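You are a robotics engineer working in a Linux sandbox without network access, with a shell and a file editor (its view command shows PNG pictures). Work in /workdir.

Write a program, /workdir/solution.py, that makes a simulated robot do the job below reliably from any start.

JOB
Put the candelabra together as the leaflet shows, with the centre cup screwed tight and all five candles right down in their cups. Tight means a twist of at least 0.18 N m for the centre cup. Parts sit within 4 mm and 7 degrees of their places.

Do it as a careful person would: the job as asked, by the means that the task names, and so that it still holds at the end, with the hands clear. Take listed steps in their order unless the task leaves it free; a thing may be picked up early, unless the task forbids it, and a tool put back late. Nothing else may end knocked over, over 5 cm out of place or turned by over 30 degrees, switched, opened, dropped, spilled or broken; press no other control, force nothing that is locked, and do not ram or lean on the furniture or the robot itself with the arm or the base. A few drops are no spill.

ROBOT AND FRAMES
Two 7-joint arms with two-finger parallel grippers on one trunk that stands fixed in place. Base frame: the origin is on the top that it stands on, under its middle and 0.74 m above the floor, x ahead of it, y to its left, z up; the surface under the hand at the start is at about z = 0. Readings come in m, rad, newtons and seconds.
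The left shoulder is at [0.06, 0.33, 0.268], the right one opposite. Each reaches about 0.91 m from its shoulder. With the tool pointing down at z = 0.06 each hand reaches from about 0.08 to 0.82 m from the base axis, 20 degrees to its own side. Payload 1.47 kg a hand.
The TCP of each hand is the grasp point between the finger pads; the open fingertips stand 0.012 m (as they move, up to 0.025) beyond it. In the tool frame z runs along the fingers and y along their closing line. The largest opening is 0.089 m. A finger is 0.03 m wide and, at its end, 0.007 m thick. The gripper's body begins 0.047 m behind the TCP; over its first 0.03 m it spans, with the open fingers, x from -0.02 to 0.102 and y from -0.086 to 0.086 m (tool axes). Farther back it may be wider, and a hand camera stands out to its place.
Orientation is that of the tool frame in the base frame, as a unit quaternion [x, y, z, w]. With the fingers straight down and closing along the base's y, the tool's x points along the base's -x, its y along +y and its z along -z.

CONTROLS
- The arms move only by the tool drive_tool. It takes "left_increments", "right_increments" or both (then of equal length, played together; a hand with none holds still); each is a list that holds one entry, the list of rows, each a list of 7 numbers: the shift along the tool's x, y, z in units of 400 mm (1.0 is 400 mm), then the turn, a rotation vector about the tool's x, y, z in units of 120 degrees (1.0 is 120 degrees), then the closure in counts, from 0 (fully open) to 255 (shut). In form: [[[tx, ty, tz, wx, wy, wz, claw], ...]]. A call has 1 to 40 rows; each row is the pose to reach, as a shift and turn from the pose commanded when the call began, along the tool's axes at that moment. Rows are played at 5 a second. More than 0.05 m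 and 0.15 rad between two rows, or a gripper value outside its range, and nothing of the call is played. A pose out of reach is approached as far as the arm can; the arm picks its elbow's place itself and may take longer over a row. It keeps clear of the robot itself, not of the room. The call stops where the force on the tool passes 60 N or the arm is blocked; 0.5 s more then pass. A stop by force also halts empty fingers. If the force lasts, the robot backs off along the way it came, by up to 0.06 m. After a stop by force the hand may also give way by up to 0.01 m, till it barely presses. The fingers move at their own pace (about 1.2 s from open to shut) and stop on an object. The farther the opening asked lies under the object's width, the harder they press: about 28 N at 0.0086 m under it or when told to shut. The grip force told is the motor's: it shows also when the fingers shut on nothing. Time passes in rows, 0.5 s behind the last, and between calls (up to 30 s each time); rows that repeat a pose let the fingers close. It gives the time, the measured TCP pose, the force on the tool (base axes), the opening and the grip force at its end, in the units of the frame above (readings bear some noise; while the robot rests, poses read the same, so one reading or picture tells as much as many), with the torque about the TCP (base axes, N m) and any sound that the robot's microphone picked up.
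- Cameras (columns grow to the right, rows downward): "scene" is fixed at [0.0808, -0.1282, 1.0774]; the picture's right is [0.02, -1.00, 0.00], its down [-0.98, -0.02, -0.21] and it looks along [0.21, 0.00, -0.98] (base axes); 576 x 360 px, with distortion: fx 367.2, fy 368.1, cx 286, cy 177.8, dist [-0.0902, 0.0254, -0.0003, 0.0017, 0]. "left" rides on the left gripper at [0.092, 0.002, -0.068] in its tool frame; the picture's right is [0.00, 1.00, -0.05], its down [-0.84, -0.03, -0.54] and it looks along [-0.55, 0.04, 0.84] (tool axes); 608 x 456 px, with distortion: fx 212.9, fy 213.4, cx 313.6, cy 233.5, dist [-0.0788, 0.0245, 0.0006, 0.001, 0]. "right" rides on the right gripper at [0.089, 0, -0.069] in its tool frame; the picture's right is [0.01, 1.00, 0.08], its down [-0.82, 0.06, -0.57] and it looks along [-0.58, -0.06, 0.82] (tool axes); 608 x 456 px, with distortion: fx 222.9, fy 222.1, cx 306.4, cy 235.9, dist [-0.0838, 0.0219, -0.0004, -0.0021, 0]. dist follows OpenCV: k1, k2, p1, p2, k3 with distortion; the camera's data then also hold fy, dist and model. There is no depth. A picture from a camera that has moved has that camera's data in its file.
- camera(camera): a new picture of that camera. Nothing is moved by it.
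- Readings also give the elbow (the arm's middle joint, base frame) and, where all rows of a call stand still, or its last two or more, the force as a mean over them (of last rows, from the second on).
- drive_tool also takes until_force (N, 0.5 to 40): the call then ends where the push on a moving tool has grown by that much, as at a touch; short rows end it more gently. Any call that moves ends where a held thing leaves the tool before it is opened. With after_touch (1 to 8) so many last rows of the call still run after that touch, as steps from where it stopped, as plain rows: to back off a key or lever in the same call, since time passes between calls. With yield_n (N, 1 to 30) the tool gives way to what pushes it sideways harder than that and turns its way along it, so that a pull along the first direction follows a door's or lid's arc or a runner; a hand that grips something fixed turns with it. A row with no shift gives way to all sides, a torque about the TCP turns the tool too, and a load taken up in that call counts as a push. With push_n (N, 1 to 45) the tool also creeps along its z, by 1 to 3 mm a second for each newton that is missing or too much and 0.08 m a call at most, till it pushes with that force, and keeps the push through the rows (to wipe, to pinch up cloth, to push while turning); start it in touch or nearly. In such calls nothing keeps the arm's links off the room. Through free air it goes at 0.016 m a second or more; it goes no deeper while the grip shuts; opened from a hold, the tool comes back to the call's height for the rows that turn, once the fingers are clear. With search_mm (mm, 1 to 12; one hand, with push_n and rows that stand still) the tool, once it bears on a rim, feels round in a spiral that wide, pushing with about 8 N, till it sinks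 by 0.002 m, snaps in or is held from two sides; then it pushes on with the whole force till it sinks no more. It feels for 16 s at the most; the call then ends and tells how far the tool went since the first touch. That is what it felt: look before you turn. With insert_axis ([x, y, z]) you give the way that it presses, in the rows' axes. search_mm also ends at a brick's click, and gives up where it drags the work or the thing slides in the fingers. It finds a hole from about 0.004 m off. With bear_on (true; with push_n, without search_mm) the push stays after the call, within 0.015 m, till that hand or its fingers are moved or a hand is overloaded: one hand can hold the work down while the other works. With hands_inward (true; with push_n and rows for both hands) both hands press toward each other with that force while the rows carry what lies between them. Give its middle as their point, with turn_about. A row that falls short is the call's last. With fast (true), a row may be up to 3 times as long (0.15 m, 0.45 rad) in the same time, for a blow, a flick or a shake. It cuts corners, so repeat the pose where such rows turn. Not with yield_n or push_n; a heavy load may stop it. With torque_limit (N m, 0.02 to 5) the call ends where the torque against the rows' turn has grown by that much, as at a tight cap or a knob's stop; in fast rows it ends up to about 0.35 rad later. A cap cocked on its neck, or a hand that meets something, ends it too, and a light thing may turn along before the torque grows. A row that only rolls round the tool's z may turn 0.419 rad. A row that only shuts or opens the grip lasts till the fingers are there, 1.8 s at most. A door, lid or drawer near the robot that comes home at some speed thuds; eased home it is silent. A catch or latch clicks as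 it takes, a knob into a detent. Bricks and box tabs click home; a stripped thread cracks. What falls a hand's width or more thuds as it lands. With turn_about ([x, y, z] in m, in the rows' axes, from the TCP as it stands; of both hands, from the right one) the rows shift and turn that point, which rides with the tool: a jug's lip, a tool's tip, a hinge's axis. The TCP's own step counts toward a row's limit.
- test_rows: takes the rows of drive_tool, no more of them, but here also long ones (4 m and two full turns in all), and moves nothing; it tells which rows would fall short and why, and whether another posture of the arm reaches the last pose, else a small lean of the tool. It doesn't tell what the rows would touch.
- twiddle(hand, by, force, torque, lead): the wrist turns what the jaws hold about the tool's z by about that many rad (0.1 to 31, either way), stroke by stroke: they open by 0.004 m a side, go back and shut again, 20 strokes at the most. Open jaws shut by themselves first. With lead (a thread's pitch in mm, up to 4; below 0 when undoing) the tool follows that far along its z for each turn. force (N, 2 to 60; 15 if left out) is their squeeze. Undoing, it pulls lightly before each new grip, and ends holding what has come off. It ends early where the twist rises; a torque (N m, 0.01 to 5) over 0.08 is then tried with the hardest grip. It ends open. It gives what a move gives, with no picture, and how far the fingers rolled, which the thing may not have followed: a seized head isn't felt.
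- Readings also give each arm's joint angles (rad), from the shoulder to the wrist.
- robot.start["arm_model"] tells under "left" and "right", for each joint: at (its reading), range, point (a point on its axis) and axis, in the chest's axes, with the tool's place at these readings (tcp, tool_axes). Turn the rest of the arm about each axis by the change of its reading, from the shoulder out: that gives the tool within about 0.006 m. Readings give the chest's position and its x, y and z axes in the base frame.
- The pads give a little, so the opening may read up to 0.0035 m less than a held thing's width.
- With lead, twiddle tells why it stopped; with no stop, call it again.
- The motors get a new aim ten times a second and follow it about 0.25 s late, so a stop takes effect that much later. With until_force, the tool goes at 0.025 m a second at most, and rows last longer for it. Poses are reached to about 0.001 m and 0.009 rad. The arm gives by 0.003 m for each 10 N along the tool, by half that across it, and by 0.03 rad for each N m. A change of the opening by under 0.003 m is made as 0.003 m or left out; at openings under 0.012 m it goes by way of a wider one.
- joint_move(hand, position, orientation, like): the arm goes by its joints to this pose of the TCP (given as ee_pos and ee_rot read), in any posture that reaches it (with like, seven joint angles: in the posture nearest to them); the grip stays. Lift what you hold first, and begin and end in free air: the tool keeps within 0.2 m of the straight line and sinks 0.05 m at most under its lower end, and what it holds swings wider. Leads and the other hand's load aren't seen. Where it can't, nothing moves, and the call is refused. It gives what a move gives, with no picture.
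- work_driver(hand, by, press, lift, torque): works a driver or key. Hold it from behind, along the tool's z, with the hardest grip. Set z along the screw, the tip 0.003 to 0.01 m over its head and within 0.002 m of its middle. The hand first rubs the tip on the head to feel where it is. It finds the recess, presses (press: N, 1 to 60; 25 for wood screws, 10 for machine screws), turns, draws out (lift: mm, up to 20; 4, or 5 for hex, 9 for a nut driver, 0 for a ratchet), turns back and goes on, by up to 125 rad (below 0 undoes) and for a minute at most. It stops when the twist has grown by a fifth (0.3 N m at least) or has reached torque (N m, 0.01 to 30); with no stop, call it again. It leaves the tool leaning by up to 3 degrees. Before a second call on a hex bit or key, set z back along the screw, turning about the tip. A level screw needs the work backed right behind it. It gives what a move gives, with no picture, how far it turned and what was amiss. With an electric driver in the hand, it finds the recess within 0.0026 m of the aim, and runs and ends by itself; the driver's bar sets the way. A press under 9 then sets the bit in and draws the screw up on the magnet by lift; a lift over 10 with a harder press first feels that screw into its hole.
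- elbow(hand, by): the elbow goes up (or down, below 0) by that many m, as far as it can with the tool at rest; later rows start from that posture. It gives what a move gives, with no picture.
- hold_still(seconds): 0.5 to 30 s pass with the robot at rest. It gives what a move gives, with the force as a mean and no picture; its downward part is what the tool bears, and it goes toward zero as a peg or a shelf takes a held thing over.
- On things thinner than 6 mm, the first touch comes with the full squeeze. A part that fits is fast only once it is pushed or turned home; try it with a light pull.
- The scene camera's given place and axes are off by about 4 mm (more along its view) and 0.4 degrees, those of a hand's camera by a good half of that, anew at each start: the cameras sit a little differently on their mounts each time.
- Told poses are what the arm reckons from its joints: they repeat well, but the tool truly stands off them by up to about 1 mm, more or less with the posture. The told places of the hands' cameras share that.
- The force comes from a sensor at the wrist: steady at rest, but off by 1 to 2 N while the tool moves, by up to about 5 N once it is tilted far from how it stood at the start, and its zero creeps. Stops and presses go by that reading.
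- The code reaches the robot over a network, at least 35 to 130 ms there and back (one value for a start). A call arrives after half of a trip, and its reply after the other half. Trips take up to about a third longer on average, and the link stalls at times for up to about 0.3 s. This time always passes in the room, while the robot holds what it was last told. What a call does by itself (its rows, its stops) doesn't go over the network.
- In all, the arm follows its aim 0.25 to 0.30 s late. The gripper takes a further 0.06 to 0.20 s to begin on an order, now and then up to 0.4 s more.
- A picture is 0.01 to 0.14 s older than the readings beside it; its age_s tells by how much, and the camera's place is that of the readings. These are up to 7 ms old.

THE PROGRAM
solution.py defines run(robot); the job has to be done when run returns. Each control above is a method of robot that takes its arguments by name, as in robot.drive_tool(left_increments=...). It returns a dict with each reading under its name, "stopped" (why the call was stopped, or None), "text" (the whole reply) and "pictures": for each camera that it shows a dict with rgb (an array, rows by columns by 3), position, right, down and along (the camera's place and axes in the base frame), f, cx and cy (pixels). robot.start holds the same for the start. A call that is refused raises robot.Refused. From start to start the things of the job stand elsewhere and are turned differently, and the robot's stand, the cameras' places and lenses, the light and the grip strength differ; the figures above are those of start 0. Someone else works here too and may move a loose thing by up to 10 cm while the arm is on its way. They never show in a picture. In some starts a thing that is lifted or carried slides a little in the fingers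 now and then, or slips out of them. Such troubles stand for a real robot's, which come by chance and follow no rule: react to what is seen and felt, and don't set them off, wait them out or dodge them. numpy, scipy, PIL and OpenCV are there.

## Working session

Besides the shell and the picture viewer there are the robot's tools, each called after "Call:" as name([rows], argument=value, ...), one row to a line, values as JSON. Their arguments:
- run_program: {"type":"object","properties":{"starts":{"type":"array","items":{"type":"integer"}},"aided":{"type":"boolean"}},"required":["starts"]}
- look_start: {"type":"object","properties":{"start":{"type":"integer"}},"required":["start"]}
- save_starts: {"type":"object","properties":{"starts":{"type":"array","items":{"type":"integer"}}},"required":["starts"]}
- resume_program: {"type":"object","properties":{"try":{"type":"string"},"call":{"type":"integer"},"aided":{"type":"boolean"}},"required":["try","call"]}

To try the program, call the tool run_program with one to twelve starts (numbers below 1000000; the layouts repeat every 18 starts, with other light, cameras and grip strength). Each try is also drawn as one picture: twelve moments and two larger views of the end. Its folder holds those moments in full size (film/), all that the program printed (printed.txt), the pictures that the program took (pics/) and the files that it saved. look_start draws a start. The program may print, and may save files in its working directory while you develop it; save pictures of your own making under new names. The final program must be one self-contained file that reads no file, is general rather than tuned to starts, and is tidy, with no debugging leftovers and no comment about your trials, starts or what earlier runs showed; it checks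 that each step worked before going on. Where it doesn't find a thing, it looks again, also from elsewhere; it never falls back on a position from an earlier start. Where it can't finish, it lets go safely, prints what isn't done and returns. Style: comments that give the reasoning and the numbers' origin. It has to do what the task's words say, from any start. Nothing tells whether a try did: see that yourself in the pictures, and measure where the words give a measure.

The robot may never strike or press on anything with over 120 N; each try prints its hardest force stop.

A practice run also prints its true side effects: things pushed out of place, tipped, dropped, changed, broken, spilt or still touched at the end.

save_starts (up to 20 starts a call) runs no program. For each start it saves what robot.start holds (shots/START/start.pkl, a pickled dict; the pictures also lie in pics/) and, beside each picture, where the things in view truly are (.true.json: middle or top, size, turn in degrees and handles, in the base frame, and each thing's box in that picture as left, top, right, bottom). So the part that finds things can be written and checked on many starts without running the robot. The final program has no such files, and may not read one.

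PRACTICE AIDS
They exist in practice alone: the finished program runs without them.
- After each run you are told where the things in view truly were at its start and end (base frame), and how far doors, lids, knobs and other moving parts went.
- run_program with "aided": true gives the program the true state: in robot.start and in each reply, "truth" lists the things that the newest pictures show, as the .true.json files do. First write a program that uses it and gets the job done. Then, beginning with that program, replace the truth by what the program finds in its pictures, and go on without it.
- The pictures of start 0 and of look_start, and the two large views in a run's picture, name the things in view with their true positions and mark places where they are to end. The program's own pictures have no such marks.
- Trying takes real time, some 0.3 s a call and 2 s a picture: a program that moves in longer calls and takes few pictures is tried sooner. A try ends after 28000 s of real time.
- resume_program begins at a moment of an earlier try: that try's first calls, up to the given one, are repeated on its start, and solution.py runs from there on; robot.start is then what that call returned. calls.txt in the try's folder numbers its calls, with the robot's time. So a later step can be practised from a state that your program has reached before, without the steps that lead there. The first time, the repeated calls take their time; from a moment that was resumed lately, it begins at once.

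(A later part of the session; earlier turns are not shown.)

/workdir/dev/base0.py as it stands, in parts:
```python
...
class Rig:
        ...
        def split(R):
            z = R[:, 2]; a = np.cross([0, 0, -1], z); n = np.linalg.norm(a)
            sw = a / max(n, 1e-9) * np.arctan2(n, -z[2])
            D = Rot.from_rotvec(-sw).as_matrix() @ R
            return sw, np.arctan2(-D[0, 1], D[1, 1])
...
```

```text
start 7: the program ran to its end; ended at 1518 s after 680 calls; force stops 0; side effects: none; picture: runs/021_start7/film.png
truly, at the start (base frame, m): long branch middle [0.473, 0.219, 0.016], turned -132.0 degrees; spacer bead middle [0.538, 0.377, 0.006], turned 32.0 degrees; short branch middle [0.258, -0.051, 0.016], turned 71.0 degrees; drip pan middle [0.453, 0.031, 0.0], turned 152.0 degrees; drip pan middle [0.255, 0.501, 0.0], turned 136.0 degrees; drip pan middle [0.447, 0.338, 0.0], turned -128.0 degrees; drip pan middle [0.365, 0.281, 0.0], turned -56.0 degrees; red candle middle [0.102, 0.203, 0.049], turned -133.0 degrees; red candle middle [0.069, 0.153, 0.049], turned -131.0 degrees; red candle middle [0.037, 0.102, 0.049], turned 179.0 degrees; red candle middle [0.136, 0.145, 0.049], turned -178.0 degrees; red candle middle [0.104, 0.095, 0.049], turned 79.0 degrees; centre cup middle [0.243, 0.265, 0.018], turned -94.0 degrees; leaflet middle [0.702, 0.256, 0.128], turned -128.0 degrees; candelabra foot middle [0.298, 0.182, 0.076], turned -162.0 degrees
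truly, at the end (base frame, m): long branch middle [0.298, 0.183, 0.111], turned -69.0 degrees; spacer bead middle [0.298, 0.184, 0.117], turned 76.0 degrees; short branch middle [0.298, 0.183, 0.149], turned -159.0 degrees; drip pan middle [0.218, 0.153, 0.151], turned 37.0 degrees; drip pan middle [0.378, 0.213, 0.151], turned -61.0 degrees; drip pan middle [0.34, 0.075, 0.113], turned 179.0 degrees; drip pan middle [0.257, 0.29, 0.113], turned -175.0 degrees; red candle middle [0.339, 0.076, 0.162], turned 88.0 degrees; red candle middle [0.377, 0.214, 0.2], turned -23.0 degrees; red candle middle [0.298, 0.183, 0.22], turned 175.0 degrees; red candle middle [0.256, 0.29, 0.162], turned 179.0 degrees; red candle middle [0.219, 0.153, 0.2], turned -34.0 degrees; centre cup middle [0.298, 0.183, 0.167], turned -54.0 degrees; wax taper tin middle [0.301, -0.365, 0.061], turned -80.0 degrees; silver polish tin middle [0.203, -0.43, 0.046], turned -114.0 degrees
                                                                                                                                                                                                                                                                                                                                                                                                                                                                                                                                                                                                                                                                                                                                                                                                                                                                                                                                                                                                                                                                                                                                                                                                                                                                                                                                                                                                                                                                              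                                                                                                                                                                                                                                                                                                                                                                                                                                                                                                                                                                                                                                                                                                                                                                                                                                                                                                                                                                                                                                                                                         
cpu 205 calls 679 views 141

start 8: the program ran to its end; ended at 1187 s after 546 calls; force stops 0; side effects: none; picture: runs/021_start8/film.png
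truly, at the start (base frame, m): long branch middle [0.477, 0.19, 0.016], turned -95.0 degrees; spacer bead middle [0.077, -0.06, 0.006], turned 62.0 degrees; short branch middle [0.571, -0.275, 0.016], turned 130.0 degrees; drip pan middle [0.188, -0.052, 0.001], turned 19.0 degrees; drip pan middle [0.358, -0.038, 0.001], turned -116.0 degrees; drip pan middle [0.607, -0.137, 0.001], turned -104.0 degrees; drip pan middle [0.358, 0.117, 0.001], turned -112.0 degrees; red candle middle [0.253, -0.29, 0.049], turned 27.0 degrees; red candle middle [0.226, -0.344, 0.049], turned 67.0 degrees; red candle middle [0.199, -0.398, 0.049], turned -75.0 degrees; red candle middle [0.293, -0.344, 0.049], turned -72.0 degrees; red candle middle [0.266, -0.398, 0.049], turned -26.0 degrees; centre cup middle [0.433, -0.279, 0.012], turned 59.0 degrees; candle holder block middle [0.253, -0.357, 0.007], turned -117.0 degrees; candelabra foot middle [0.387, -0.156, 0.076], turned -135.0 degrees; leaflet middle [0.666, 0.158, 0.128], turned -84.0 degrees
truly, at the end (base frame, m): long branch middle [0.389, -0.156, 0.111], turned -139.0 degrees; spacer bead middle [0.389, -0.156, 0.117], turned 147.0 degrees; short branch middle [0.389, -0.156, 0.149], turned -49.0 degrees; drip pan middle [0.445, -0.22, 0.152], turned -31.0 degrees; drip pan middle [0.301, -0.232, 0.114], turned -30.0 degrees; drip pan middle [0.476, -0.08, 0.114], turned 26.0 degrees; drip pan middle [0.334, -0.092, 0.152], turned -161.0 degrees; red candle middle [0.302, -0.232, 0.162], turned 22.0 degrees; red candle middle [0.445, -0.22, 0.2], turned -140.0 degrees; red candle middle [0.389, -0.156, 0.22], turned 14.0 degrees; red candle middle [0.476, -0.081, 0.162], turned 105.0 degrees; red candle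 middle [0.334, -0.091, 0.2], turned 105.0 degrees; centre cup middle [0.389, -0.156, 0.167], turned 68.0 degrees; candle holder block middle [0.253, -0.357, 0.007], turned -117.0 degrees
                                                                                                                                                                                                                                                                                                                                                                                                                                                                                                                                                                                                                                                                                                                                                                                                                                                                                                                                                                                                                                                                                                                                                                                                                                                                                                                                                                                                                                                                                                                                                                                                                                                                                                                                                                                                                                                                                                                                                                                                                                                                                                                                                                                                                                                                                                    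                                                                                                                                                                                                                                                                   
cpu 144 calls 546 views 108

start 9: the program ran to its end; ended at 1348 s after 603 calls; force stops 0; side effects: none; picture: runs/021_start9/film.png
truly, at the start (base frame, m): long branch middle [0.466, -0.055, 0.015], turned 2.0 degrees; spacer bead middle [0.265, 0.199, 0.005], turned -25.0 degrees; short branch middle [0.562, 0.256, 0.015], turned 56.0 degrees; drip pan middle [0.175, 0.156, -0.001], turned -162.0 degrees; drip pan middle [0.28, 0.368, -0.001], turned -171.0 degrees; drip pan middle [0.425, 0.382, -0.001], turned -42.0 degrees; drip pan middle [0.377, 0.227, -0.001], turned -124.0 degrees; red candle middle [0.176, -0.046, 0.048], turned -104.0 degrees; red candle middle [0.152, -0.101, 0.048], turned -107.0 degrees; red candle middle [0.128, -0.156, 0.048], turned -37.0 degrees; red candle middle [0.219, -0.097, 0.048], turned -10.0 degrees; red candle middle [0.195, -0.152, 0.048], turned -37.0 degrees; centre cup middle [0.258, 0.046, 0.011], turned 146.0 degrees; candelabra foot middle [0.353, 0.121, 0.075], turned -119.0 degrees; wax taper tin middle [0.372, -0.335, 0.06], turned -170.0 degrees; candle holder block middle [0.179, -0.113, 0.006], turned -114.0 degrees
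truly, at the end (base frame, m): long branch middle [0.355, 0.12, 0.11], turned -123.0 degrees; spacer bead middle [0.355, 0.121, 0.116], turned -60.0 degrees; short branch middle [0.355, 0.12, 0.148], turned -33.0 degrees; drip pan middle [0.293, 0.024, 0.112], turned -15.0 degrees; drip pan middle [0.426, 0.073, 0.15], turned -24.0 degrees; drip pan middle [0.284, 0.167, 0.15], turned -117.0 degrees; drip pan middle [0.418, 0.217, 0.112], turned -110.0 degrees; red candle middle [0.417, 0.217, 0.161], turned -69.0 degrees; red candle middle [0.426, 0.073, 0.199], turned 174.0 degrees; red candle middle [0.355, 0.119, 0.219], turned -2.0 degrees; red candle middle [0.292, 0.025, 0.161], turned -111.0 degrees; red candle middle [0.284, 0.168, 0.199], turned -93.0 degrees; centre cup middle [0.355, 0.12, 0.166], turned 109.0 degrees; wax taper tin middle [0.372, -0.335, 0.06], turned -170.0 degrees
                                                                                                                                                                                                                                                                                                                                                                                                                                                                                                                                                                                                                                                                                                                                                                                                                                                                                                                                                                                                                                                                                                                                                                                                                                                                                                                                                                                                                                                                                                                                               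                                                                                                                                                                                                                                                                                                                                                                                                                                                                                                                                                                                                                                                                                                                                                                                                                                                                                                                                                                                                                        
cpu 156 calls 601 views 142

start 10: the program ran to its end; ended at 1203 s after 558 calls; force stops 0; side effects: none; picture: runs/021_start10/film.png
truly, at the start (base frame, m): long branch middle [0.55, 0.266, 0.017], turned -124.0 degrees; spacer bead middle [0.195, 0.0, 0.007], turned -54.0 degrees; short branch middle [0.512, -0.011, 0.017], turned 129.0 degrees; drip pan middle [0.235, 0.275, 0.002], turned 73.0 degrees; drip pan middle [0.405, 0.382, 0.002], turned -155.0 degrees; drip pan middle [0.485, 0.548, 0.002], turned 114.0 degrees; drip pan middle [0.59, 0.483, 0.002], turned 71.0 degrees; red candle middle [0.129, 0.177, 0.05], turned 85.0 degrees; red candle middle [0.082, 0.139, 0.05], turned -134.0 degrees; red candle middle [0.035, 0.102, 0.05], turned 128.0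 degrees; red candle middle [0.143, 0.111, 0.05], turned -5.0 degrees; red candle middle [0.096, 0.073, 0.05], turned 87.0 degrees; centre cup middle [0.347, 0.038, 0.019], turned -131.0 degrees; candelabra foot middle [0.368, 0.195, 0.077], turned -113.0 degrees; leaflet middle [0.732, 0.184, 0.129], turned -136.0 degrees
truly, at the end (base frame, m): long branch middle [0.369, 0.197, 0.112], turned -28.0 degrees; spacer bead middle [0.369, 0.197, 0.118], turned -127.0 degrees; short branch middle [0.368, 0.197, 0.15], turned -119.0 degrees; drip pan middle [0.47, 0.142, 0.115], turned -157.0 degrees; drip pan middle [0.268, 0.251, 0.115], turned 42.0 degrees; drip pan middle [0.328, 0.122, 0.153], turned 129.0 degrees; drip pan middle [0.409, 0.271, 0.153], turned -114.0 degrees; red candle middle [0.47, 0.142, 0.163], turned 124.0 degrees; red candle middle [0.409, 0.273, 0.202], turned 65.0 degrees; red candle middle [0.369, 0.196, 0.221], turned 148.0 degrees; red candle middle [0.268, 0.252, 0.163], turned -123.0 degrees; red candle middle [0.328, 0.122, 0.201], turned 59.0 degrees; centre cup middle [0.369, 0.197, 0.168], turned -45.0 degrees; wax taper tin middle [0.364, -0.346, 0.062], turned -132.0 degrees; silver polish tin middle [0.285, -0.441, 0.047], turned 172.0 degrees
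                                                                                                                                                                                                                                                                                                                                                                                                                                                                                                                                                                                                                                                                                                                                                                                                                                                                                                                                                                                                                                                                                                                                                                                                                                                                                                                                                                                                                                                                                                                                                                                                                                                                                                                                                                                                                                                                                                                                                                                                                                                                                                                                                                                                                                                                                                                                                                                                                                                                                                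                                                                       
cpu 145 calls 558 views 117

start 11: the program ran to its end; ended at 1189 s after 534 calls; force stops 0; side effects: none; picture: runs/021_start11/film.png
truly, at the start (base frame, m): long branch middle [0.538, 0.135, 0.019], turned -123.0 degrees; spacer bead middle [0.284, 0.275, 0.009], turned -78.0 degrees; short branch middle [0.41, -0.132, 0.019], turned -178.0 degrees; drip pan middle [0.353, 0.307, 0.003], turned -149.0 degrees; drip pan middle [0.508, 0.323, 0.003], turned -35.0 degrees; drip pan middle [0.435, 0.149, 0.003], turned 130.0 degrees; drip pan middle [0.467, 0.252, 0.003], turned 84.0 degrees; red candle middle [0.13, -0.061, 0.052], turned 77.0 degrees; red candle middle [0.093, -0.108, 0.052], turned 124.0 degrees; red candle middle [0.056, -0.155, 0.052], turned 155.0 degrees; red candle middle [0.159, -0.122, 0.052], turned -55.0 degrees; red candle middle [0.122, -0.169, 0.052], turned -61.0 degrees; centre cup middle [0.225, 0.026, 0.021], turned -106.0 degrees; candelabra foot middle [0.335, 0.094, 0.079], turned -102.0 degrees; leaflet middle [0.7, 0.026, 0.131], turned -134.0 degrees
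truly, at the end (base frame, m): long branch middle [0.337, 0.097, 0.114], turned -20.0 degrees; spacer bead middle [0.337, 0.097, 0.12], turned -98.0 degrees; short branch middle [0.337, 0.096, 0.152], turned 69.0 degrees; drip pan middle [0.367, 0.176, 0.154], turned 33.0 degrees; drip pan middle [0.308, 0.017, 0.154], turned 167.0 degrees; drip pan middle [0.229, 0.136, 0.116], turned -93.0 degrees; drip pan middle [0.445, 0.057, 0.116], turned 132.0 degrees; red candle middle [0.229, 0.137, 0.165], turned -10.0 degrees; red candle middle [0.367, 0.176, 0.203], turned 83.0 degrees; red candle middle [0.336, 0.097, 0.223], turned -151.0 degrees; red candle middle [0.445, 0.057, 0.165], turned -161.0 degrees; red candle middle [0.307, 0.017, 0.203], turned -59.0 degrees; centre cup middle [0.337, 0.097, 0.17], turned 165.0 degrees; wax taper tin middle [0.214, -0.418, 0.064], turned -84.0 degrees; silver polish tin middle [0.19, -0.544, 0.049], turned -173.0 degrees; candle holder block middle [0.117, -0.127, 0.01], turned -128.0 degrees
                                                                                                                                                                                                                                                                                                                                                                                                                                                                                                                                                                                                                                                                                                                                                                                                                                                                                                                                                                                                                                                                                                                                                                                                                                                                                                                                                                                               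                                                                                                                                                                                                                                                                                                                                                                                                                                                                                                                                                                                                                                                                                                                                                                                                                                                                                                                                                                                                                                                                                                                                                                        
cpu 129 calls 534 views 120

start 12: the program ran to its end; ended at 2498 s after 1070 calls; force stops 0; side effects: none; picture: runs/021_start12/film.png
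truly, at the start (base frame, m): long branch middle [0.626, 0.25, 0.018], turned -146.0 degrees; spacer bead middle [0.521, 0.395, 0.008], turned 9.0 degrees; short branch middle [0.415, -0.139, 0.018], turned -76.0 degrees; drip pan middle [0.245, 0.12, 0.002], turned 137.0 degrees; drip pan middle [0.482, 0.513, 0.002], turned -172.0 degrees; drip pan middle [0.589, 0.46, 0.002], turned 114.0 degrees; drip pan middle [0.396, 0.289, 0.002], turned 19.0 degrees; red candle middle [0.276, 0.016, 0.051], turned -144.0 degrees; red candle middle [0.233, -0.025, 0.051], turned 92.0 degrees; red candle middle [0.189, -0.066, 0.051], turned -163.0 degrees; red candle middle [0.296, -0.048, 0.051], turned -42.0 degrees; red candle middle [0.252, -0.089, 0.051], turned 98.0 degrees; centre cup middle [0.43, 0.011, 0.02], turned -134.0 degrees; candelabra foot middle [0.406, 0.147, 0.077], turned -70.0 degrees; candle holder block middle [0.253, -0.047, 0.009], turned -137.0 degrees; wax taper tin middle [0.454, -0.362, 0.063], turned -82.0 degrees
truly, at the end (base frame, m): long branch middle [0.404, 0.136, 0.112], turned -76.0 degrees; spacer bead middle [0.404, 0.136, 0.118], turned -67.0 degrees; short branch middle [0.404, 0.136, 0.15], turned 14.0 degrees; drip pan middle [0.376, 0.248, 0.115], turned 106.0 degrees; drip pan middle [0.322, 0.116, 0.153], turned -114.0 degrees; drip pan middle [0.486, 0.156, 0.153], turned -30.0 degrees; drip pan middle [0.433, 0.024, 0.115], turned -145.0 degrees; red candle middle [0.433, 0.023, 0.175], turned -44.0 degrees; red candle middle [0.233, -0.025, 0.051], turned 92.0 degrees; red candle middle [0.189, -0.066, 0.051], turned -163.0 degrees; red candle middle [0.377, 0.247, 0.175], turned -155.0 degrees; red candle middle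 [0.252, -0.089, 0.051], turned 98.0 degrees; centre cup middle [0.404, 0.136, 0.168], turned -6.0 degrees; silver polish tin middle [0.363, -0.502, 0.048], turned -156.0 degrees; wax taper tin middle [0.454, -0.362, 0.063], turned -82.0 degrees
                                                                                                                                                                                                                                                                                                                                                                                                                                                                                                                                                                                                                                                                                                                                                                                                                                                                                                                                                                                                                                                                                                                                                                                                                                                                                                                                                                                                                                                                                                                                                                                                                                                                                                                                                                                                                                                                                                                                                                                                                                                                                                                                                                                                                                          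                                                                                                                                                                                                                                                                                                                            
cpu 213 calls 1070 views 245

start 13: the program ran to its end; ended at 1178 s after 532 calls; force stops 0; side effects: none; picture: runs/021_start13/film.png
truly, at the start (base frame, m): long branch middle [0.607, 0.245, 0.017], turned -148.0 degrees; spacer bead middle [0.493, 0.035, 0.007], turned 17.0 degrees; short branch middle [0.407, -0.109, 0.017], turned -122.0 degrees; drip pan middle [0.506, 0.448, 0.002], turned -82.0 degrees; drip pan middle [0.63, 0.336, 0.002], turned 123.0 degrees; drip pan middle [0.426, 0.324, 0.002], turned 111.0 degrees; drip pan middle [0.593, 0.514, 0.002], turned 43.0 degrees; red candle middle [0.224, 0.048, 0.05], turned 80.0 degrees; red candle middle [0.176, 0.012, 0.05], turned -169.0 degrees; red candle middle [0.128, -0.024, 0.05], turned 167.0 degrees; red candle middle [0.236, -0.018, 0.05], turned 37.0 degrees; red candle middle [0.187, -0.054, 0.05], turned 103.0 degrees; centre cup middle [0.282, 0.11, 0.013], turned -148.0 degrees; candelabra foot middle [0.403, 0.166, 0.077], turned -166.0 degrees; candle holder block middle [0.194, -0.012, 0.008], turned -143.0 degrees; leaflet middle [0.795, 0.182, 0.129], turned -135.0 degrees
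truly, at the end (base frame, m): long branch middle [0.404, 0.166, 0.112], turned 16.0 degrees; spacer bead middle [0.404, 0.166, 0.118], turned -60.0 degrees; short branch middle [0.404, 0.166, 0.15], turned 106.0 degrees; drip pan middle [0.428, 0.085, 0.153], turned 24.0 degrees; drip pan middle [0.514, 0.198, 0.115], turned 26.0 degrees; drip pan middle [0.293, 0.134, 0.115], turned -30.0 degrees; drip pan middle [0.38, 0.248, 0.153], turned 104.0 degrees; red candle middle [0.293, 0.134, 0.163], turned 164.0 degrees; red candle middle [0.428, 0.084, 0.201], turned 94.0 degrees; red candle middle [0.403, 0.166, 0.221], turned 25.0 degrees; red candle middle [0.514, 0.198, 0.163], turned 53.0 degrees; red candle middle [0.38, 0.248, 0.201], turned 159.0 degrees; centre cup middle [0.404, 0.166, 0.168], turned 16.0 degrees; wax taper tin middle [0.309, -0.363, 0.062], turned -151.0 degrees; silver polish tin middle [0.194, -0.429, 0.047], turned 172.0 degrees
                                                                                                                                                                                                                                                                                                                                                                                                                                                                                                                                                                                                                                                                                                                                                                                                                                                                                                                                                                                                                                                                                                                                                                                                                                                                                                                                                                                                                                                                              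                                                                                                                                                                                                                                                                                                                                                                                                                                                                                                                                                                                                                                                                                                                                                                                                                                                                                                                                                                                                                                                                                         
cpu 129 calls 532 views 125
```

```bash
cd /workdir; for s in 0 2 3 5 6 7 8 9 10 11 12 13; do echo "== $s"; grep -E 'TROUBLE|Not done|Stopped|put together' runs/021_start$s/printed.txt | sed -e 's/ \[snap.*//' -e 's/  TROUBLE //' | uniq -c | cut -c5-110 | head -14; done
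```

```text
== 0
  1 neither hand gets at the long branch
  1 the centre cup is not where it was
  3 the right arm refused a move: it found no way there; nothing moved
  1 The candelabra is put together.
== 2
  1 The candelabra is put together.
== 3
  1 no free way for the left hand
  4 no free way for the right hand
  1 neither hand gets at the centre cup
  1 the centre cup is not where it was
 10 neither hand gets at the centre cup
  1 Stopped: neither hand gets at the centre cup
  1 Not done: a long branch is not in its place; a bead is not in its place; a short branch is not in its 
== 5
  1 the drip pan is not between the fingers as it should be
  1 the centre cup slipped out of the left hand
  2 the right arm refused a move: it found no way there; nothing moved
  1 no way to the place of the drip pan
  1 the left arm refused a move: it found no way there; nothing moved
  1 The candelabra is put together.
== 6
  1 neither hand gets at the long branch
  1 the long branch slipped out of the left hand
  1 the short branch slipped out of the left hand
  1 the right hand met something on its way to the short branch
  1 the left hand met something on its way to the short branch
  1 the right hand met something on its way to the short branch
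  2 the left hand met something on its way to the short branch
  4 the right hand met something on its way to the short branch
  1 the left hand met something on its way to the short branch
  1 the right hand met something on its way to the short branch
  1 Stopped: the right hand met something on its way to the short branch
  1 Not done: a short branch is not in its place; a centre cup is not in its place; a drip pan is not in i
== 7
  1 no free way for the left hand
  1 the drip pan is not between the fingers as it should be
  1 the drip pan slipped out of the left hand
  1 the right arm refused a move: it found no way there; nothing moved
  1 the candle does not sit in its place
  1 The candelabra is put together.
== 8
  1 The candelabra is put together.
== 9
  1 no free way for the right hand
  2 the right arm refused a move: it found no way there; nothing moved
  1 the drip pan is not between the fingers as it should be
  1 the candle does not sit in its place
  1 The candelabra is put together.
== 10
  1 the bead is not between the fingers as it should be
  1 the candle does not sit in its place
  1 The candelabra is put together.
== 11
  1 the drip pan is not between the fingers as it should be
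  2 the candle does not sit in its place
  1 The candelabra is put together.
== 12
  1 the drip pan is not between the fingers as it should be
 23 the candle does not sit in its place
  1 Stopped: the candle does not sit in its place
  1 Not done: a candle is not in its place; a candle is not in its place; a candle is not in its place; a 
== 13
  1 the short branch slipped out of the right hand
  1 the centre cup slipped out of the right hand
  1 the candle slipped out of the right hand
  1 The candelabra is put together.
```

```bash
cd /workdir && cat > dev/lowers.py <<'E'
import re,sys
for d in sys.argv[2:]:
    print('==',d); seq=[]
    for l in open(d+'/printed.txt'):
        m=re.match(r'\s+\[\d+\] (\S*)<lower\S* . \[(.*?)\].* F \[(.*?)\]',l)
        if m: seq.append(('s' if 'went since' in l else m[1][0],[float(x) for x in m[2].split()],float(m[3].split()[2])))
        if l.startswith('* lower'):
            show=sys.argv[1] in l
            if show: print('  ',l.split()[2][:5],' '.join('%s%.1f/%.0fN'%(k,p[2]-seq[-1][1][2],f) for k,p,f in seq),l[l.index('off'):].split(' (')[0].replace('(tool)',''),end=' ')
            seq=[]
        elif l.startswith('* gauge') and 'show' in dir() and show: print(' '.join(l.split()[2:])[:64]); show=False
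E
python3 dev/lowers.py candle runs/021_start{0,2,5,7,8,9,10,11,12,13}
```

```text
== runs/021_start0
   candl f17.0/-1N p16.3/5N s8.3/-1N p7.4/6N p3.7/8N p0.0/10N p0.0/9N off [-4.1 -2.3  0.2] candle rise -2.0 agree 0.37 err [1.9 0.4 0.4] tilt 0.5/3 (0.4s)
   candl f17.2/-0N p16.3/5N s10.6/1N p1.6/4N p0.0/9N off [-1.5  0.3 -0.1] candle rise -1.4 agree 0.71 err [-0.1 1.1 0.4] tilt 0.5/0 (0.4s)
   candl f16.2/-1N p13.7/4N p8.2/5N p0.0/9N p0.0/9N off [-1.2 -0.6 -0.1] candle rise -0.4 agree 0.67 err [0.6 0.8 0.4] tilt 0.3/1 (0.4s)
   candl f17.9/-1N p16.3/2N p9.5/6N p0.0/7N p0.0/9N off [ 0.3  0.4 -0. ] candle rise -1.7 agree 0.57 err [-0.1 -0. 0.4] tilt 0.3/2 (0.5s)
   candl f18.2/-1N p16.7/5N p16.5/7N s8.3/-1N p0.0/9N p0.0/11N off [-1.2  0.1  0.2] candle rise 0.2 agree 0.62 err [0.6 0.6 1.4] tilt 0.4/0 (0.4s)
== runs/021_start2
   candl f6.4/-0N p6.4/5N s1.3/4N p1.1/6N p1.0/10N p1.1/12N p0.1/12N p0.0/11N off [  2.3  -5.3 -10.2] candle rise -2.3 agree 0.60 err [ -3.3 -2.9 -10. ] tilt 2.2/4 (0
   candl f20.2/0N p20.1/6N s13.4/-0N p7.8/6N p0.2/9N p0.0/11N off [-1.4 -1.6  2.9] candle rise -4.0 agree 0.54 err [-2.1 1.3 0. ] tilt 1.2/3 (0.4s)
   candl f16.6/0N p16.4/4N s9.7/6N p9.6/7N p6.1/8N p0.0/10N p0.0/10N off [ 1.2 -2.2  0.2] candle rise -0.6 agree 0.65 err [-0.1 -0.2 0. ] tilt 0.5/1 (0.4s
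   candl f16.5/-1N p16.3/4N s8.3/-1N p0.1/6N p0.0/10N off [-1.5  0.3 -0.6] candle rise -1.0 agree 0.73 err [-0.8 0.1 0. ] tilt 1.1/1 (0.4s)
   candl f20.0/0N p20.0/5N s11.5/-0N p0.0/6N p0.0/10N off [-2.6 -0.6  2.3] candle rise -3.0 agree 0.53 err [-1.2 0.3 0. ] tilt 0.6/1 (0.4s)
== runs/021_start5
   candl f16.5/0N p4.4/2N p0.1/6N p0.0/9N off [ 0.1  0.9 -0.8] candle rise -0.2 agree 0.76 err [ 0.3 -0.9 0.3] tilt 0.4/0 (0.4s
   candl f15.5/-1N p1.9/1N p0.0/8N off [-0.2  0.  -0.3] candle rise -0.9 agree 0.74 err [-1.3 0.5 0.3] tilt 0.7/0 (0.2s)
   candl f16.5/1N p3.6/1N p0.0/6N p0.0/10N off [-0.6 -0.2 -0.1] candle rise -0.0 agree 0.66 err [0.1 0.1 0.3] tilt 0.5/0 (0.4s)
   candl f15.8/-1N p1.5/2N p0.0/11N off [-0.1  0.4 -0.9] candle rise 0.1 agree 0.70 err [-0.2 -0.4 0.3] tilt 0.5/0 (0.5s)
   candl f18.0/0N p7.2/2N p0.0/7N p0.0/10N off [ 0.5  0.  -0.2] candle rise -1.2 agree 0.64 err [-0.4 0.7 0.3] tilt 0.1/1 (0.4s)
== runs/021_start7
   candl f16.1/0N p11.8/4N p0.4/4N p0.0/9N off [ 0.5 -0.  -2. ] candle rise 1.8 agree 0.60 err [0.7 0.7 0.7] tilt 0.3/1 (0.4s)
   candl f17.5/-0N p16.9/6N s7.8/-1N p0.0/7N p0.0/8N off [-1.5 -0.6  0.8] candle rise -0.2 agree 0.68 err [ 0.5 -0.7 0.7] tilt 1.0/1 (0.4s
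   candl f17.4/-0N p17.3/4N s10.9/-0N p2.4/6N p0.1/9N p0.0/10N off [-0.7 -0.2 -0.1] candle rise 0.3 agree 0.69 err [-0.1 -0. 0.7] tilt 0.4/0 (0.4s)
   candl f16.7/-0N p7.3/3N p0.0/7N p0.0/10N off [-0.4 -0.2 -0.7] candle rise 2.7 agree 0.64 err [ 0.8 -1.4 3.5] tilt 0.1/1 (0.4s)
   candl f16.6/0N p12.7/4N p5.9/5N p0.0/9N p0.0/10N off [-1.1  0.2  0.6] candle rise -1.8 agree 0.60 err [0.1 0.1 0.7] tilt 0.5/1 (0.5s)
== runs/021_start8
   candl f16.4/1N p12.7/4N p6.3/5N p-0.1/9N p0.0/10N off [ 0.2 -1.2 -0.8] candle rise -0.8 agree 0.77 err [0.2 1.1 1.5] tilt 0.0/0 (0.3s)
   candl f15.8/-0N p10.7/4N p0.4/5N p0.0/10N off [0.  1.5 0.5] candle rise -0.6 agree 0.64 err [-0.7 0.4 1.5] tilt 0.4/0 (0.4s)
   candl f16.4/-2N p9.2/3N p0.0/7N p0.0/9N off [-0.   0.4  0. ] candle rise 2.1 agree 0.54 err [0.7 0.4 1.5] tilt 0.3/0 (0.4s)
   candl f16.0/-2N p12.6/4N p4.1/4N p0.0/9N p0.0/10N off [ 0.8 -0.8  0.5] candle rise 0.2 agree 0.66 err [ 0.4 -0. 1.5] tilt 0.4/0 (0.4s)
   candl f17.4/0N p16.8/4N s11.2/0N p2.5/5N p0.0/10N off [-1.5  0.5  0.4] candle rise 1.3 agree 0.73 err [0.4 0.7 1.5] tilt 0.8/1 (0.4s)
== runs/021_start9
   candl f17.5/0N p16.5/5N s0.1/1N p0.0/11N off [-2.3 -0.5  0.6] candle rise 1.1 agree 0.61 err [-0.3 -0.2 0.3] tilt 0.4/1 (0.4s)
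   candl f17.7/0N p16.4/6N s-0.1/1N p0.0/9N off [-4.2 -0.4  1.3] candle rise -1.9 agree 0.48 err [-0.5 -0.2 0.3] tilt 1.4/2 (0.3s
   candl f16.6/-0N p8.0/4N p0.0/6N p0.0/10N off [-0.8 -0.4 -0.4] candle rise -0.1 agree 0.75 err [0.1 0.9 0.3] tilt 0.4/0 (0.4s)
   candl f18.0/0N p16.8/4N s0.1/1N p0.0/11N off [-4.   0.2 -0. ] candle rise 4.8 agree 0.61 err [-0.8 -0.9 5.2] tilt 0.6/2 (0.4s)
   candl f17.1/0N p15.0/3N p5.9/5N p0.0/10N p0.0/10N off [-1.2 -0.4  0.6] candle rise -0.8 agree 0.76 err [-0.2 1.1 0.3] tilt 0.7/0 (0.4s)
== runs/021_start10
   candl f16.7/0N p8.5/3N p0.0/6N p0.0/10N off [-0.6  0.4  0.6] candle rise -1.0 agree 0.66 err [ 0.6 -1.1 1. ] tilt 0.4/0 (0.4s
   candl f16.7/0N p9.3/3N p0.0/8N p0.0/9N off [ 0.1 -0.7 -0.2] candle rise -2.0 agree 0.51 err [-1.8 -0.3 1. ] tilt 1.4/0 (0.5s
   candl f16.9/0N p16.3/4N s6.8/1N p3.0/6N p0.0/10N off [-1.8 -2.4  0.6] candle rise 3.4 agree 0.62 err [ 0.5 -1.2 3.5] tilt 1.0/2 (0.4s)
   candl f16.6/0N p10.3/4N p0.1/7N p0.0/10N off [-0.5 -0.4  0.6] candle rise 0.7 agree 0.64 err [-0.3 0.7 1. ] tilt 0.3/0 (0.4s)
   candl f17.5/0N p16.7/5N s9.4/0N p0.0/7N p0.0/10N off [-1.8  1.4  0.4] candle rise -1.1 agree 0.65 err [-0.9 0.8 1. ] tilt 1.1/1 (0.4s)
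== runs/021_start11
   candl f14.8/-1N p11.8/5N p6.2/5N p0.0/10N p0.0/9N off [-0.3  0.9 -0.7] candle rise -0.9 agree 0.61 err [0.7 0. 0.9] tilt 0.1/1 (0.3s)
   candl f17.3/1N p16.6/5N s5.5/6N p4.9/7N p0.0/9N p0.0/9N off [ 0.2 -0.6  0. ] candle rise 3.2 agree 0.72 err [-0.4 -1.3 4.1] tilt 0.1/1 (0.4s)
   candl f17.1/-1N p17.0/6N s8.0/1N p5.6/6N p0.1/10N p0.0/10N off [1.7 1.8 0.2] candle rise 2.7 agree 0.56 err [ 0.4 -0.9 3.6] tilt 1.2/1 (0.4s)
   candl f17.0/1N p12.3/4N p5.4/5N p0.0/9N p0.0/9N off [-0.9  0.8 -0.4] candle rise -0.6 agree 0.59 err [0.1 0.1 0.9] tilt 0.6/0 (0.4s)
   candl f16.7/-1N p16.6/6N s8.9/1N p2.5/5N p0.0/8N off [-3.  -1.8  0.3] candle rise -3.4 agree 0.60 err [0.7 0.6 0.9] tilt 0.8/2 (0.4s)
== runs/021_start12
   candl f3.3/0N p3.0/5N s0.5/5N p0.4/6N p0.3/10N p0.2/11N p0.1/12N p0.0/9N off [ -1.4   5.3 -14.6] candle rise 16.4 agree 0.62 err [0.9 0.5 3.7] tilt 0.9/2 (0.4s)
   candl f0.4/-0N p0.3/4N p0.2/6N p0.1/8N p0.0/11N p-0.1/14N p0.0/11N off [ -1.3  -1.2 -12.3] candle rise 11.6 agree 0.82 err [ 0.2 0.6 -1.1] tilt 1.2/2 (0.3s
   candl f0.3/0N p0.2/5N p0.2/7N p0.1/10N p0.1/9N p-0.1/12N p0.0/9N off [ -2.   -0.6 -12.4] candle rise 11.9 agree 0.81 err [ 0.2 0. -0.8] tilt 0.6/2 (0.4s)
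   candl f0.3/-0N p0.2/5N p0.1/8N p0.2/9N p0.0/12N p-0.1/13N p0.0/9N off [ -0.2  -0.5 -11.5] candle rise 9.7 agree 0.58 err [ 0. -0.4 -3.1] tilt 1.5/2 (0.4s)
   candl f0.8/0N p0.7/5N p0.6/7N p0.2/9N p0.1/11N p-0.2/13N p0.0/12N off [ -2.3   0.5 -11.7] candle rise 10.5 agree 0.69 err [ 1. 0. -1.3] tilt 2.2/1 (0.4s)
   candl f0.5/0N p0.5/6N p0.4/8N p0.2/8N p0.1/10N p-0.1/13N p0.0/11N off [ -1.8   0.1 -12.2] candle rise 10.4 agree 0.71 err [ 1. -0.2 -1.4] tilt 2.4/2 (0.4s
   candl f0.6/-0N p0.4/6N p0.4/6N p0.2/9N p0.1/12N p-0.1/13N p0.0/8N off [  0.1   1.  -11.1] candle rise 16.5 agree 0.68 err [1. 1. 4.7] tilt 1.0/2 (0.4s)
   candl f0.2/-0N p0.1/6N p0.1/5N p0.0/8N p-0.1/11N p-0.1/13N p0.0/10N off [ -0.5  -0.9 -11.5] candle rise 10.8 agree 0.67 err [ 0.2 0.1 -0.9] tilt 0.4/2 (0.3s
   candl f0.3/1N p0.3/5N p0.2/6N p0.2/9N p0.1/10N p0.0/13N p0.0/10N off [ -0.2   0.2 -10.8] candle rise 7.0 agree 0.49 err [-0.4 0.6 -4.8] tilt 1.6/2 (0.4s)
   candl f0.3/-0N p0.2/5N p0.1/8N p0.1/9N p0.0/11N p0.0/14N p0.0/9N off [ -2.3  -0.4 -10.8] candle rise 9.4 agree 0.79 err [ 0.5 0.5 -2.5] tilt 2.9/2 (0.4s)
   candl f0.4/-0N p0.3/4N p0.3/7N p0.2/8N p0.1/11N p-0.2/13N p0.0/10N off [-1.9 -0.1 -9.7] candle rise 10.6 agree 0.65 err [-0.1 -0.2 -0.2] tilt 2.6/2 (0.4
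   candl f3.6/-1N p3.2/5N s0.6/6N p0.6/7N p0.5/8N p0.4/10N p0.0/12N p0.0/10N off [  2.9   0.9 -13.6] candle rise 12.7 agree 0.74 err [-0. -0.1 -0. ] tilt 1.6/1 (0.3s
   candl f0.4/-0N p0.3/6N p0.2/8N p0.2/9N p0.1/11N p0.0/15N p0.0/11N off [ -1.1  -0.7 -12.2] candle rise 11.8 agree 0.68 err [-0.1 0.6 -1. ] tilt 1.3/1 (0.4s
   candl f0.3/-1N p0.3/3N p0.3/7N p0.2/9N p0.1/10N p-0.1/12N p0.0/10N off [  0.4   0.4 -12.9] candle rise 15.5 agree 0.64 err [0.9 0.3 2.7] tilt 0.2/1 (0.4s)
   candl f0.1/-1N p0.0/5N p0.2/6N p0.1/10N p0.0/10N p0.0/13N p0.0/8N off [ -0.7  -0.4 -11.9] candle rise 11.7 agree 0.80 err [-0. 0.7 -1.1] tilt 0.8/1 (0.4s)
   candl f0.0/-1N p-0.1/4N p0.1/8N p0.0/9N p-0.1/11N p0.0/12N p0.0/9N off [ -1.1  -0.5 -12.4] candle rise 12.4 agree 0.83 err [ 0.2 0.4 -0.3] tilt 0.1/0 (0.4s
   candl f0.2/-1N p0.1/6N p0.1/7N p0.2/8N p0.2/10N p0.0/12N p0.0/11N off [  0.3  -0.7 -11.9] candle rise 12.1 agree 0.68 err [0.1 0.7 0.4] tilt 0.6/1 (0.4s)
   candl f0.1/-0N p0.0/6N p0.0/8N p-0.1/9N p0.1/11N p0.0/12N p0.0/9N off [ -0.4  -0.8 -11.1] candle rise 11.9 agree 0.70 err [0.5 0.4 0.2] tilt 0.6/1 (0.4s)
   candl f0.5/-0N p0.4/6N p0.2/6N p0.1/10N p0.0/11N p0.0/13N p0.0/9N off [ -0.7  -1.1 -11.2] candle rise 11.3 agree 0.68 err [ 0.2 0.9 -0.4] tilt 0.2/1 (0.3s
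   candl f0.3/-1N p0.2/5N p0.1/9N p0.1/9N p0.0/11N p-0.1/15N p0.0/9N off [ -0.8  -1.2 -11.2] candle rise 10.4 agree 0.70 err [ 0.5 1.2 -1.4] tilt 0.4/1 (0.3s
   candl f0.0/-1N p-0.1/5N p0.2/8N p0.2/9N p0.1/11N p0.0/13N p0.0/11N off [ -0.7   0.4 -11.1] candle rise 12.8 agree 0.72 err [0.2 0.6 1.1] tilt 1.2/1 (0.4s)
   candl f0.2/-0N p0.1/6N p0.1/8N p0.1/7N p0.0/11N p0.0/13N p0.0/11N off [ -1.7   0.1 -10.7] candle rise 7.0 agree 0.73 err [-0.2 -0.5 -3.8] tilt 0.9/1 (0.4s
   candl f0.3/-1N p0.2/3N p0.2/7N p0.1/9N p0.0/11N p0.0/15N p0.0/8N off [ -0.8   0.6 -10.2] candle rise 10.9 agree 0.71 err [-0.2 -0.4 0.1] tilt 1.7/1 (0.3s
== runs/021_start13
   candl f6.6/-1N p0.1/6N p0.0/10N off [ 0.2  0.5 -1.1] candle rise -0.0 agree 0.74 err [0.2 0.1 0.6] tilt 0.3/0 (0.3s)
   candl f0.2/0N p0.0/10N off [-0.8 -0.   0. ] candle rise -0.1 agree 0.80 err [ 0.3 -0.5 0.6] tilt 0.4/0 (0.4s
   candl f16.8/0N p10.6/2N p0.1/7N p0.0/10N off [-0.1 -0.2  0.9] candle rise 0.5 agree 0.62 err [-0. 0.8 0.6] tilt 0.5/0 (0.4s)
   candl f16.3/-2N p3.0/1N p0.0/6N p0.0/9N off [-0.7 -0.1  0.3] candle rise 0.1 agree 0.83 err [-0.8 -0.8 0.6] tilt 0.5/0 (0.5s)
   candl f15.6/-2N p4.2/2N p0.0/6N p0.0/9N off [-0.6 -0.3  0.4] candle rise 0.3 agree 0.79 err [ 0.3 -0.4 0.6] tilt 0.3/0 (0.5s)
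```

```bash
cd /workdir && cat > dev/ctx.sh <<'E'
#!/bin/bash
# ctx.sh RUN PATTERN BEFORE AFTER [max]
grep -E -m ${5:-1} -B$3 -A$4 "$2" /workdir/runs/$1/printed.txt | sed -e 's/ q \[[^]]*\]//' -e 's/ M \[[^]]*\]//' -e 's/ e \[[^]]*\]//' -e 's/STOP stopped in row/STOP/' -e 's/  */ /g' | cut -c1-${W:-150}
E
chmod +x dev/ctx.sh; for s in 5 7 9 10; do dev/ctx.sh 021_start$s 'not between' 3 0;  grep -A60 -m1 'not between' runs/021_start$s/printed.txt | grep -E -m3 '^\* (plan|find)' | cut -c1-130; grep -B30 -m1 'not between' runs/021_start$s/printed.txt | grep -E '^\* plan' | tail -1| cut -c1-130; echo; done; for s in 5 6 7 13; do dev/ctx.sh 021_start$s 'slipped' 1 0 3; done
```

```text
* track drip pan 0.83 err [-0.4 0.3 0.3] tilt 0.0/0 (0.0s)
 [94] feel<take<pick l [432.8 48.1 20.3] yaw 179.9 lean 0.5 F [-2. 0.1 4.7] op 76.6 t 201.6 
 [95] open_to<take<pick l [432.4 47.9 20.2] yaw 179.8 lean 0.3 F [-1. -1.7 4.7] op 0.0 t 203.6 
 TROUBLE the drip pan is not between the fingers as it should be [snap 1]
* find drip pan err [0.1 0.1 0.3] tilt 0.0/0 (2.0s)
* plan #4 drip pan right slant 22 from [ 0.48  0.02 -0.01] to [ 0.5  -0.16 -0.01] final False (5.3s)
* plan #4 drip pan left slant 0 from [ 0.43  0.05 -0.01] to [ 0.3  -0.2  -0.01] final False (5.8s)

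* track drip pan 0.87 err [-0.8 0.4 0.7] tilt 0.0/0 (0.1s)
 [330] feel<take<pick l [260.6 507.3 24.2] yaw -134.9 lean 30.0 F [-1.4 -0.4 0.4] op 74.0 t 790.7 
 [331] open_to<take<pick l [260.7 507.5 24.3] yaw -134.8 lean 30.0 F [-1.6 -0.3 0.4] op 0.0 t 792.8 
 TROUBLE the drip pan is not between the fingers as it should be [snap 13]
* find drip pan err [0.4 0.3 0.7] tilt 0.0/0 (1.9s)
* plan #7 drip pan left slant -30 from [ 0.2  0.5 -0. ] to [ 0.34 -0.04 -0.  ] final False (7.3s)
* plan #7 drip pan left slant -30 from [ 0.26  0.5  -0.  ] to [ 0.34 -0.04 -0.  ] final False (7.1s)

* track drip pan 0.82 err [-1.5 0.6 0.3] tilt 0.0/0 (0.0s)
 [396] feel<take<pick l [427.5 382.1 21. ] yaw 179.8 lean 12.1 F [0.5 0.6 0.8] op 75.2 t 905.5 
 [397] open_to<take<pick l [427.6 382.3 21.1] yaw 179.8 lean 12.1 F [0.5 0.6 0.7] op 0.0 t 907.6 
 TROUBLE the drip pan is not between the fingers as it should be [snap 19]
* find drip pan err [ 0.5 -0.3  0.3] tilt 0.0/0 (1.8s)
* plan #7 drip pan right slant -12 from [ 0.33  0.35 -0.01] to [ 0.42 -0.08 -0.01] final False (8.4s)
* plan #7 drip pan right slant 0 from [ 0.42 -0.08 -0.01] to [0.28 0.17 0.14] final True (0.2s)
* plan #7 drip pan left slant -12 from [ 0.42  0.38 -0.01] to [ 0.42 -0.08 -0.01] final False (8.3s)

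* track bead 0.82 err [0.6 0.4 1. ] tilt 0.0/0 (0.0s)
 [130] feel<take<pick r [195.3 0.3 23.8] yaw 22.6 lean 0.2 F [-0.1 0.4 0.3] op 57.2 t 266.4 
 [131] open_to<take<pick r [195.3 0.3 23.8] yaw 22.5 lean 0.3 F [0. 0.6 0.2] op 0.0 t 268.2 
 TROUBLE the bead is not between the fingers as it should be [snap 3]
* find bead err [0.4 0.2 1. ] tilt 0.0/0 (2.6s)
* plan #1 bead left slant 0 from [ 0.15 -0.02 -0.  ] to [0.37 0.2  0.11] final True (7.6s)
* plan #1 bead right slant 0 from [ 0.19  0.   -0.  ] to [0.37 0.2  0.11] final True (0.2s)

 [217] open_to<take<pick l [316.1 -69.6 50.7] yaw 67.4 lean 22.0 F [-0.5 -0.1 0.2] op 28.7 t 448.2 
 TROUBLE the centre cup slipped out of the left hand [snap 8]
 [171] travel<park<make_room r [ 275.9 -408.7 339.8] yaw 68.2 lean 0.0 F [ 0.3 0.1 -0.5] op 88.8 t 348.4 
 TROUBLE the long branch slipped out of the left hand [snap 7]
--
 [230] travel<sight_seat<insert l [ 361.9 -254.5 169.4] yaw 102.2 lean 0.2 F [ 0. -0.2 -1.5] op 32.0 t 470.2 
 TROUBLE the short branch slipped out of the left hand [snap 12]
 [372] open_to<take<pick l [203.2 505.6 25.6] yaw -135.1 lean 30.0 F [-1.4 -0.7 3.5] op 55.3 t 875.9 
 TROUBLE the drip pan slipped out of the left hand [snap 16]
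 [170] open_to<take<pick r [ 407.3 -109.4 23.9] yaw -122.1 lean 0.0 F [0.1 0.3 0.4] op 32.0 t 348.9 
 TROUBLE the short branch slipped out of the right hand [snap 5]
--
 [212] open_to<take<pick r [380.8 -39.4 48.7] yaw 0.0 lean 0.1 F [-0.2 0.3 0.5] op 28.8 t 433.7 
 TROUBLE the centre cup slipped out of the right hand [snap 9]
--
 [369] open_to<take<pick r [223.1 47.9 83.6] yaw -112.6 lean 0.3 F [-0.3 1.4 0.4] op 20.8 t 838.0 
 TROUBLE the candle slipped out of the right hand [snap 19]
```

View /workdir/runs/021_start6/film.png

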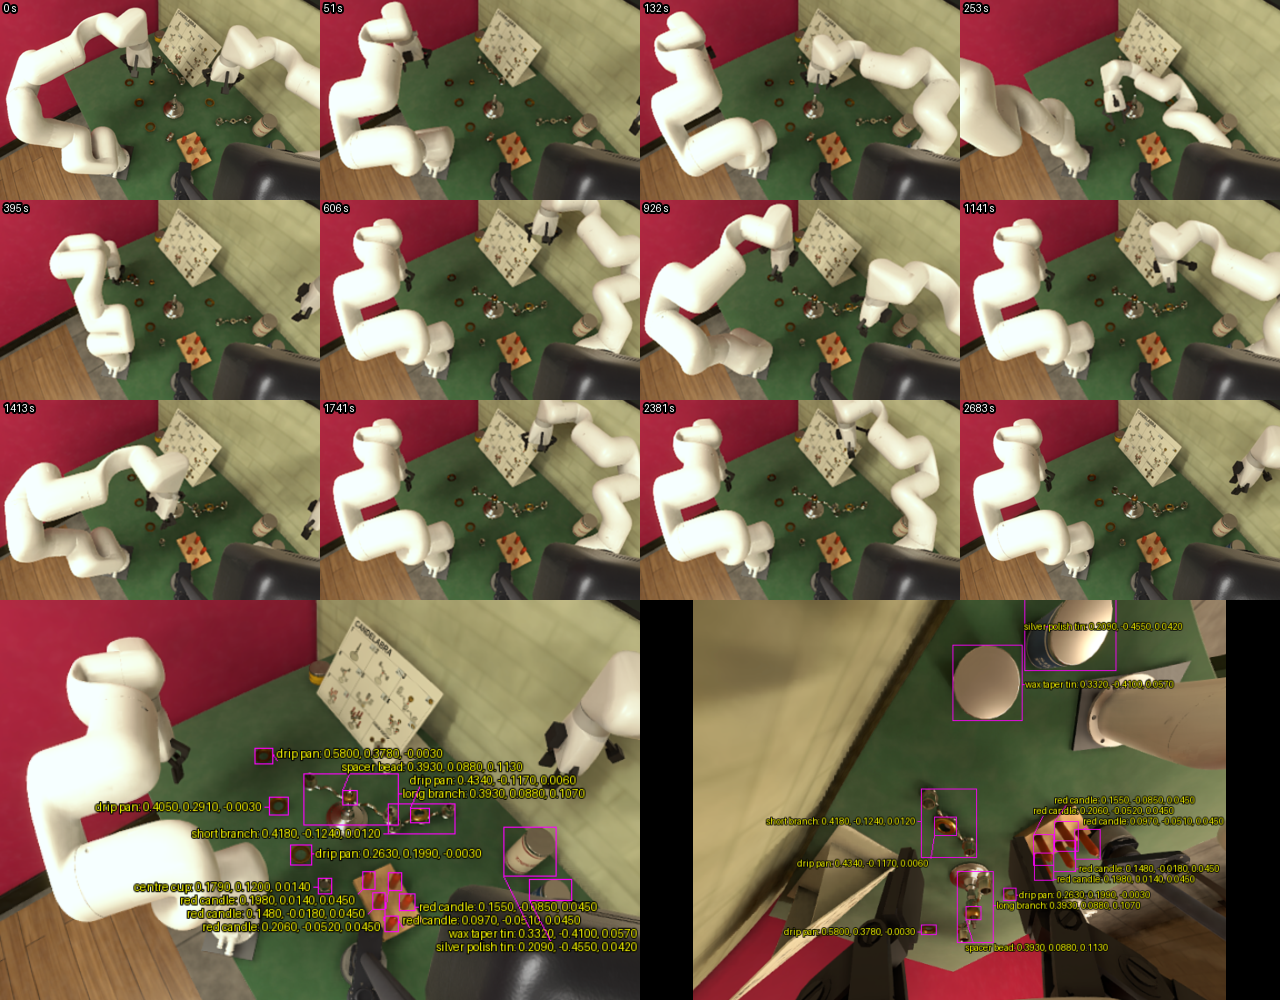

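```bash
cd /workdir && grep -E '==== advance candle' runs/021_start12/printed.txt | head -3; W=170 dev/ctx.sh 021_start12 'lower candle' 11 0; W=170 dev/ctx.sh 021_start2 'lower candle' 11 0; grep 'gauge candle' runs/021_start2/printed.txt | tail -5
```

```text
* ==== advance candle after call 354 [snap 15]
* ==== advance candle after call 399 [snap 18]
* ==== advance candle after call 432 [snap 21]
* sight_held candle agree 0.75 moved [ 0.2 0.1 -0. ] [-0.4 -0.4 -0. ] err [-0.8 -0.2 0.5] tilt 0.5/0 (0.1s)
* track foot 0.68 err [-0.4 -0.1 0.7] yaw 6.6 tilt 0.0/0 (0.3s)
 [368] travel<insert<advance r [441.8 32.8 235.7] yaw -162.9 lean 0.8 F [-0.3 -0.1 0.3] op 20.8 t 828.2 
 [369] feel<lower<insert r [441.5 33.1 213.3] yaw -162.9 lean 0.7 F [-0.7 -0.3 0.5] op 20.8 t 832.3 STOP 18 (right hand): the force on the tool changed by as mu {'stopped
 [370] press<lower<insert r [441.5 33.1 213. ] yaw -162.9 lean 0.7 F [-2. -1.7 5.2] op 20.8 t 836.0 
 [371] press<lower<insert r [441.4 27.3 210.5] yaw -163.6 lean 2.0 F [0.9 1.2 4.8] op 20.8 t 852.8 {'the right tool went since the first touch': [-0.0003, -0.0057, -0.002
 [372] press<lower<insert r [441.8 27.2 210.4] yaw -162.9 lean 1.7 F [1.3 0.3 5.9] op 20.8 t 856.4 
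 [373] press<lower<insert r [441.9 27.4 210.3] yaw -162.9 lean 1.5 F [-1.3 -1.3 9.8] op 20.8 t 860.1 
 [374] press<lower<insert r [441.9 27.4 210.2] yaw -162.9 lean 1.6 F [-0.6 -1.4 10.6] op 20.8 t 863.8 
 [375] press<lower<insert r [441.9 27.4 210.1] yaw -162.9 lean 1.7 F [-1. -1.7 12.2] op 20.8 t 867.4 
 [376] press<lower<insert r [441.8 27.4 210. ] yaw -162.9 lean 1.8 F [ 0.5 -0.2 9.1] op 20.8 t 869.6 
* lower candle False calls 8 off(tool) [ -1.4 5.3 -14.6] (0.1s)
* sight_held candle agree 0.80 moved [-1. -0.7 -0. ] [ 0.1 0.1 -0. ] err [-0.9 -0.1 0.1] tilt 0.5/0 (0.1s)
* track foot 0.68 err [ 0.2 0.4 -0.5] yaw 2.5 tilt 0.0/0 (0.2s)
 [324] travel<insert<advance r [301.4 136.8 236.3] yaw -141.9 lean 0.4 F [-0.4 0.2 -0.4] op 20.6 t 738.7 
 [325] feel<lower<insert r [300.5 136.1 212.4] yaw -141.9 lean 0.5 F [-0.5 -0.1 -0.2] op 20.6 t 743.0 STOP 19 (right hand): the force on the tool changed by as mu {'stopp
 [326] press<lower<insert r [300.4 136.4 212.4] yaw -142.0 lean 0.5 F [-1.6 -1.9 4.7] op 20.6 t 746.6 
 [327] press<lower<insert r [300.1 140.2 207.3] yaw -141.0 lean 1.7 F [ 2.2 -4.8 4.1] op 20.6 t 763.4 {'the right tool went since the first touch': [-0.0003, 0.0037, -0.0
 [328] press<lower<insert r [299.9 141. 207.1] yaw -140.8 lean 1.8 F [ 2. -5.5 6.2] op 20.6 t 766.9 
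 [329] press<lower<insert r [299.8 141.1 207. ] yaw -140.8 lean 1.6 F [ 0.4 -5.7 10.5] op 20.6 t 770.5 
 [330] press<lower<insert r [300. 141.9 207.1] yaw -140.7 lean 1.6 F [ 0.2 -6.1 12.1] op 20.6 t 774.1 
 [331] press<lower<insert r [299.6 142.1 206.1] yaw -140.7 lean 1.5 F [ 0.5 -5.1 12.5] op 20.6 t 777.7 
 [332] press<lower<insert r [299.6 142.2 206. ] yaw -140.7 lean 1.5 F [ 0.7 -4.7 11. ] op 20.6 t 779.9 
* lower candle False calls 8 off(tool) [ 2.3 -5.3 -10.2] (0.1s)
* gauge candle rise 2.2 agree 0.54 err [ -1.1   0.2 -10. ] tilt 2.8/4 (1.3s)
* gauge candle rise 0.9 agree 0.64 err [-1.6  0.5  0. ] tilt 1.6/3 (1.2s)
* gauge candle rise -1.0 agree 0.69 err [-0.6 -0.3  0. ] tilt 1.4/1 (1.2s)
* gauge candle rise -0.8 agree 0.72 err [-1.1 -0.3  0. ] tilt 1.2/1 (1.2s)
* gauge candle rise -0.7 agree 0.67 err [-0.   0.1  0. ] tilt 1.2/1 (1.2s)
```

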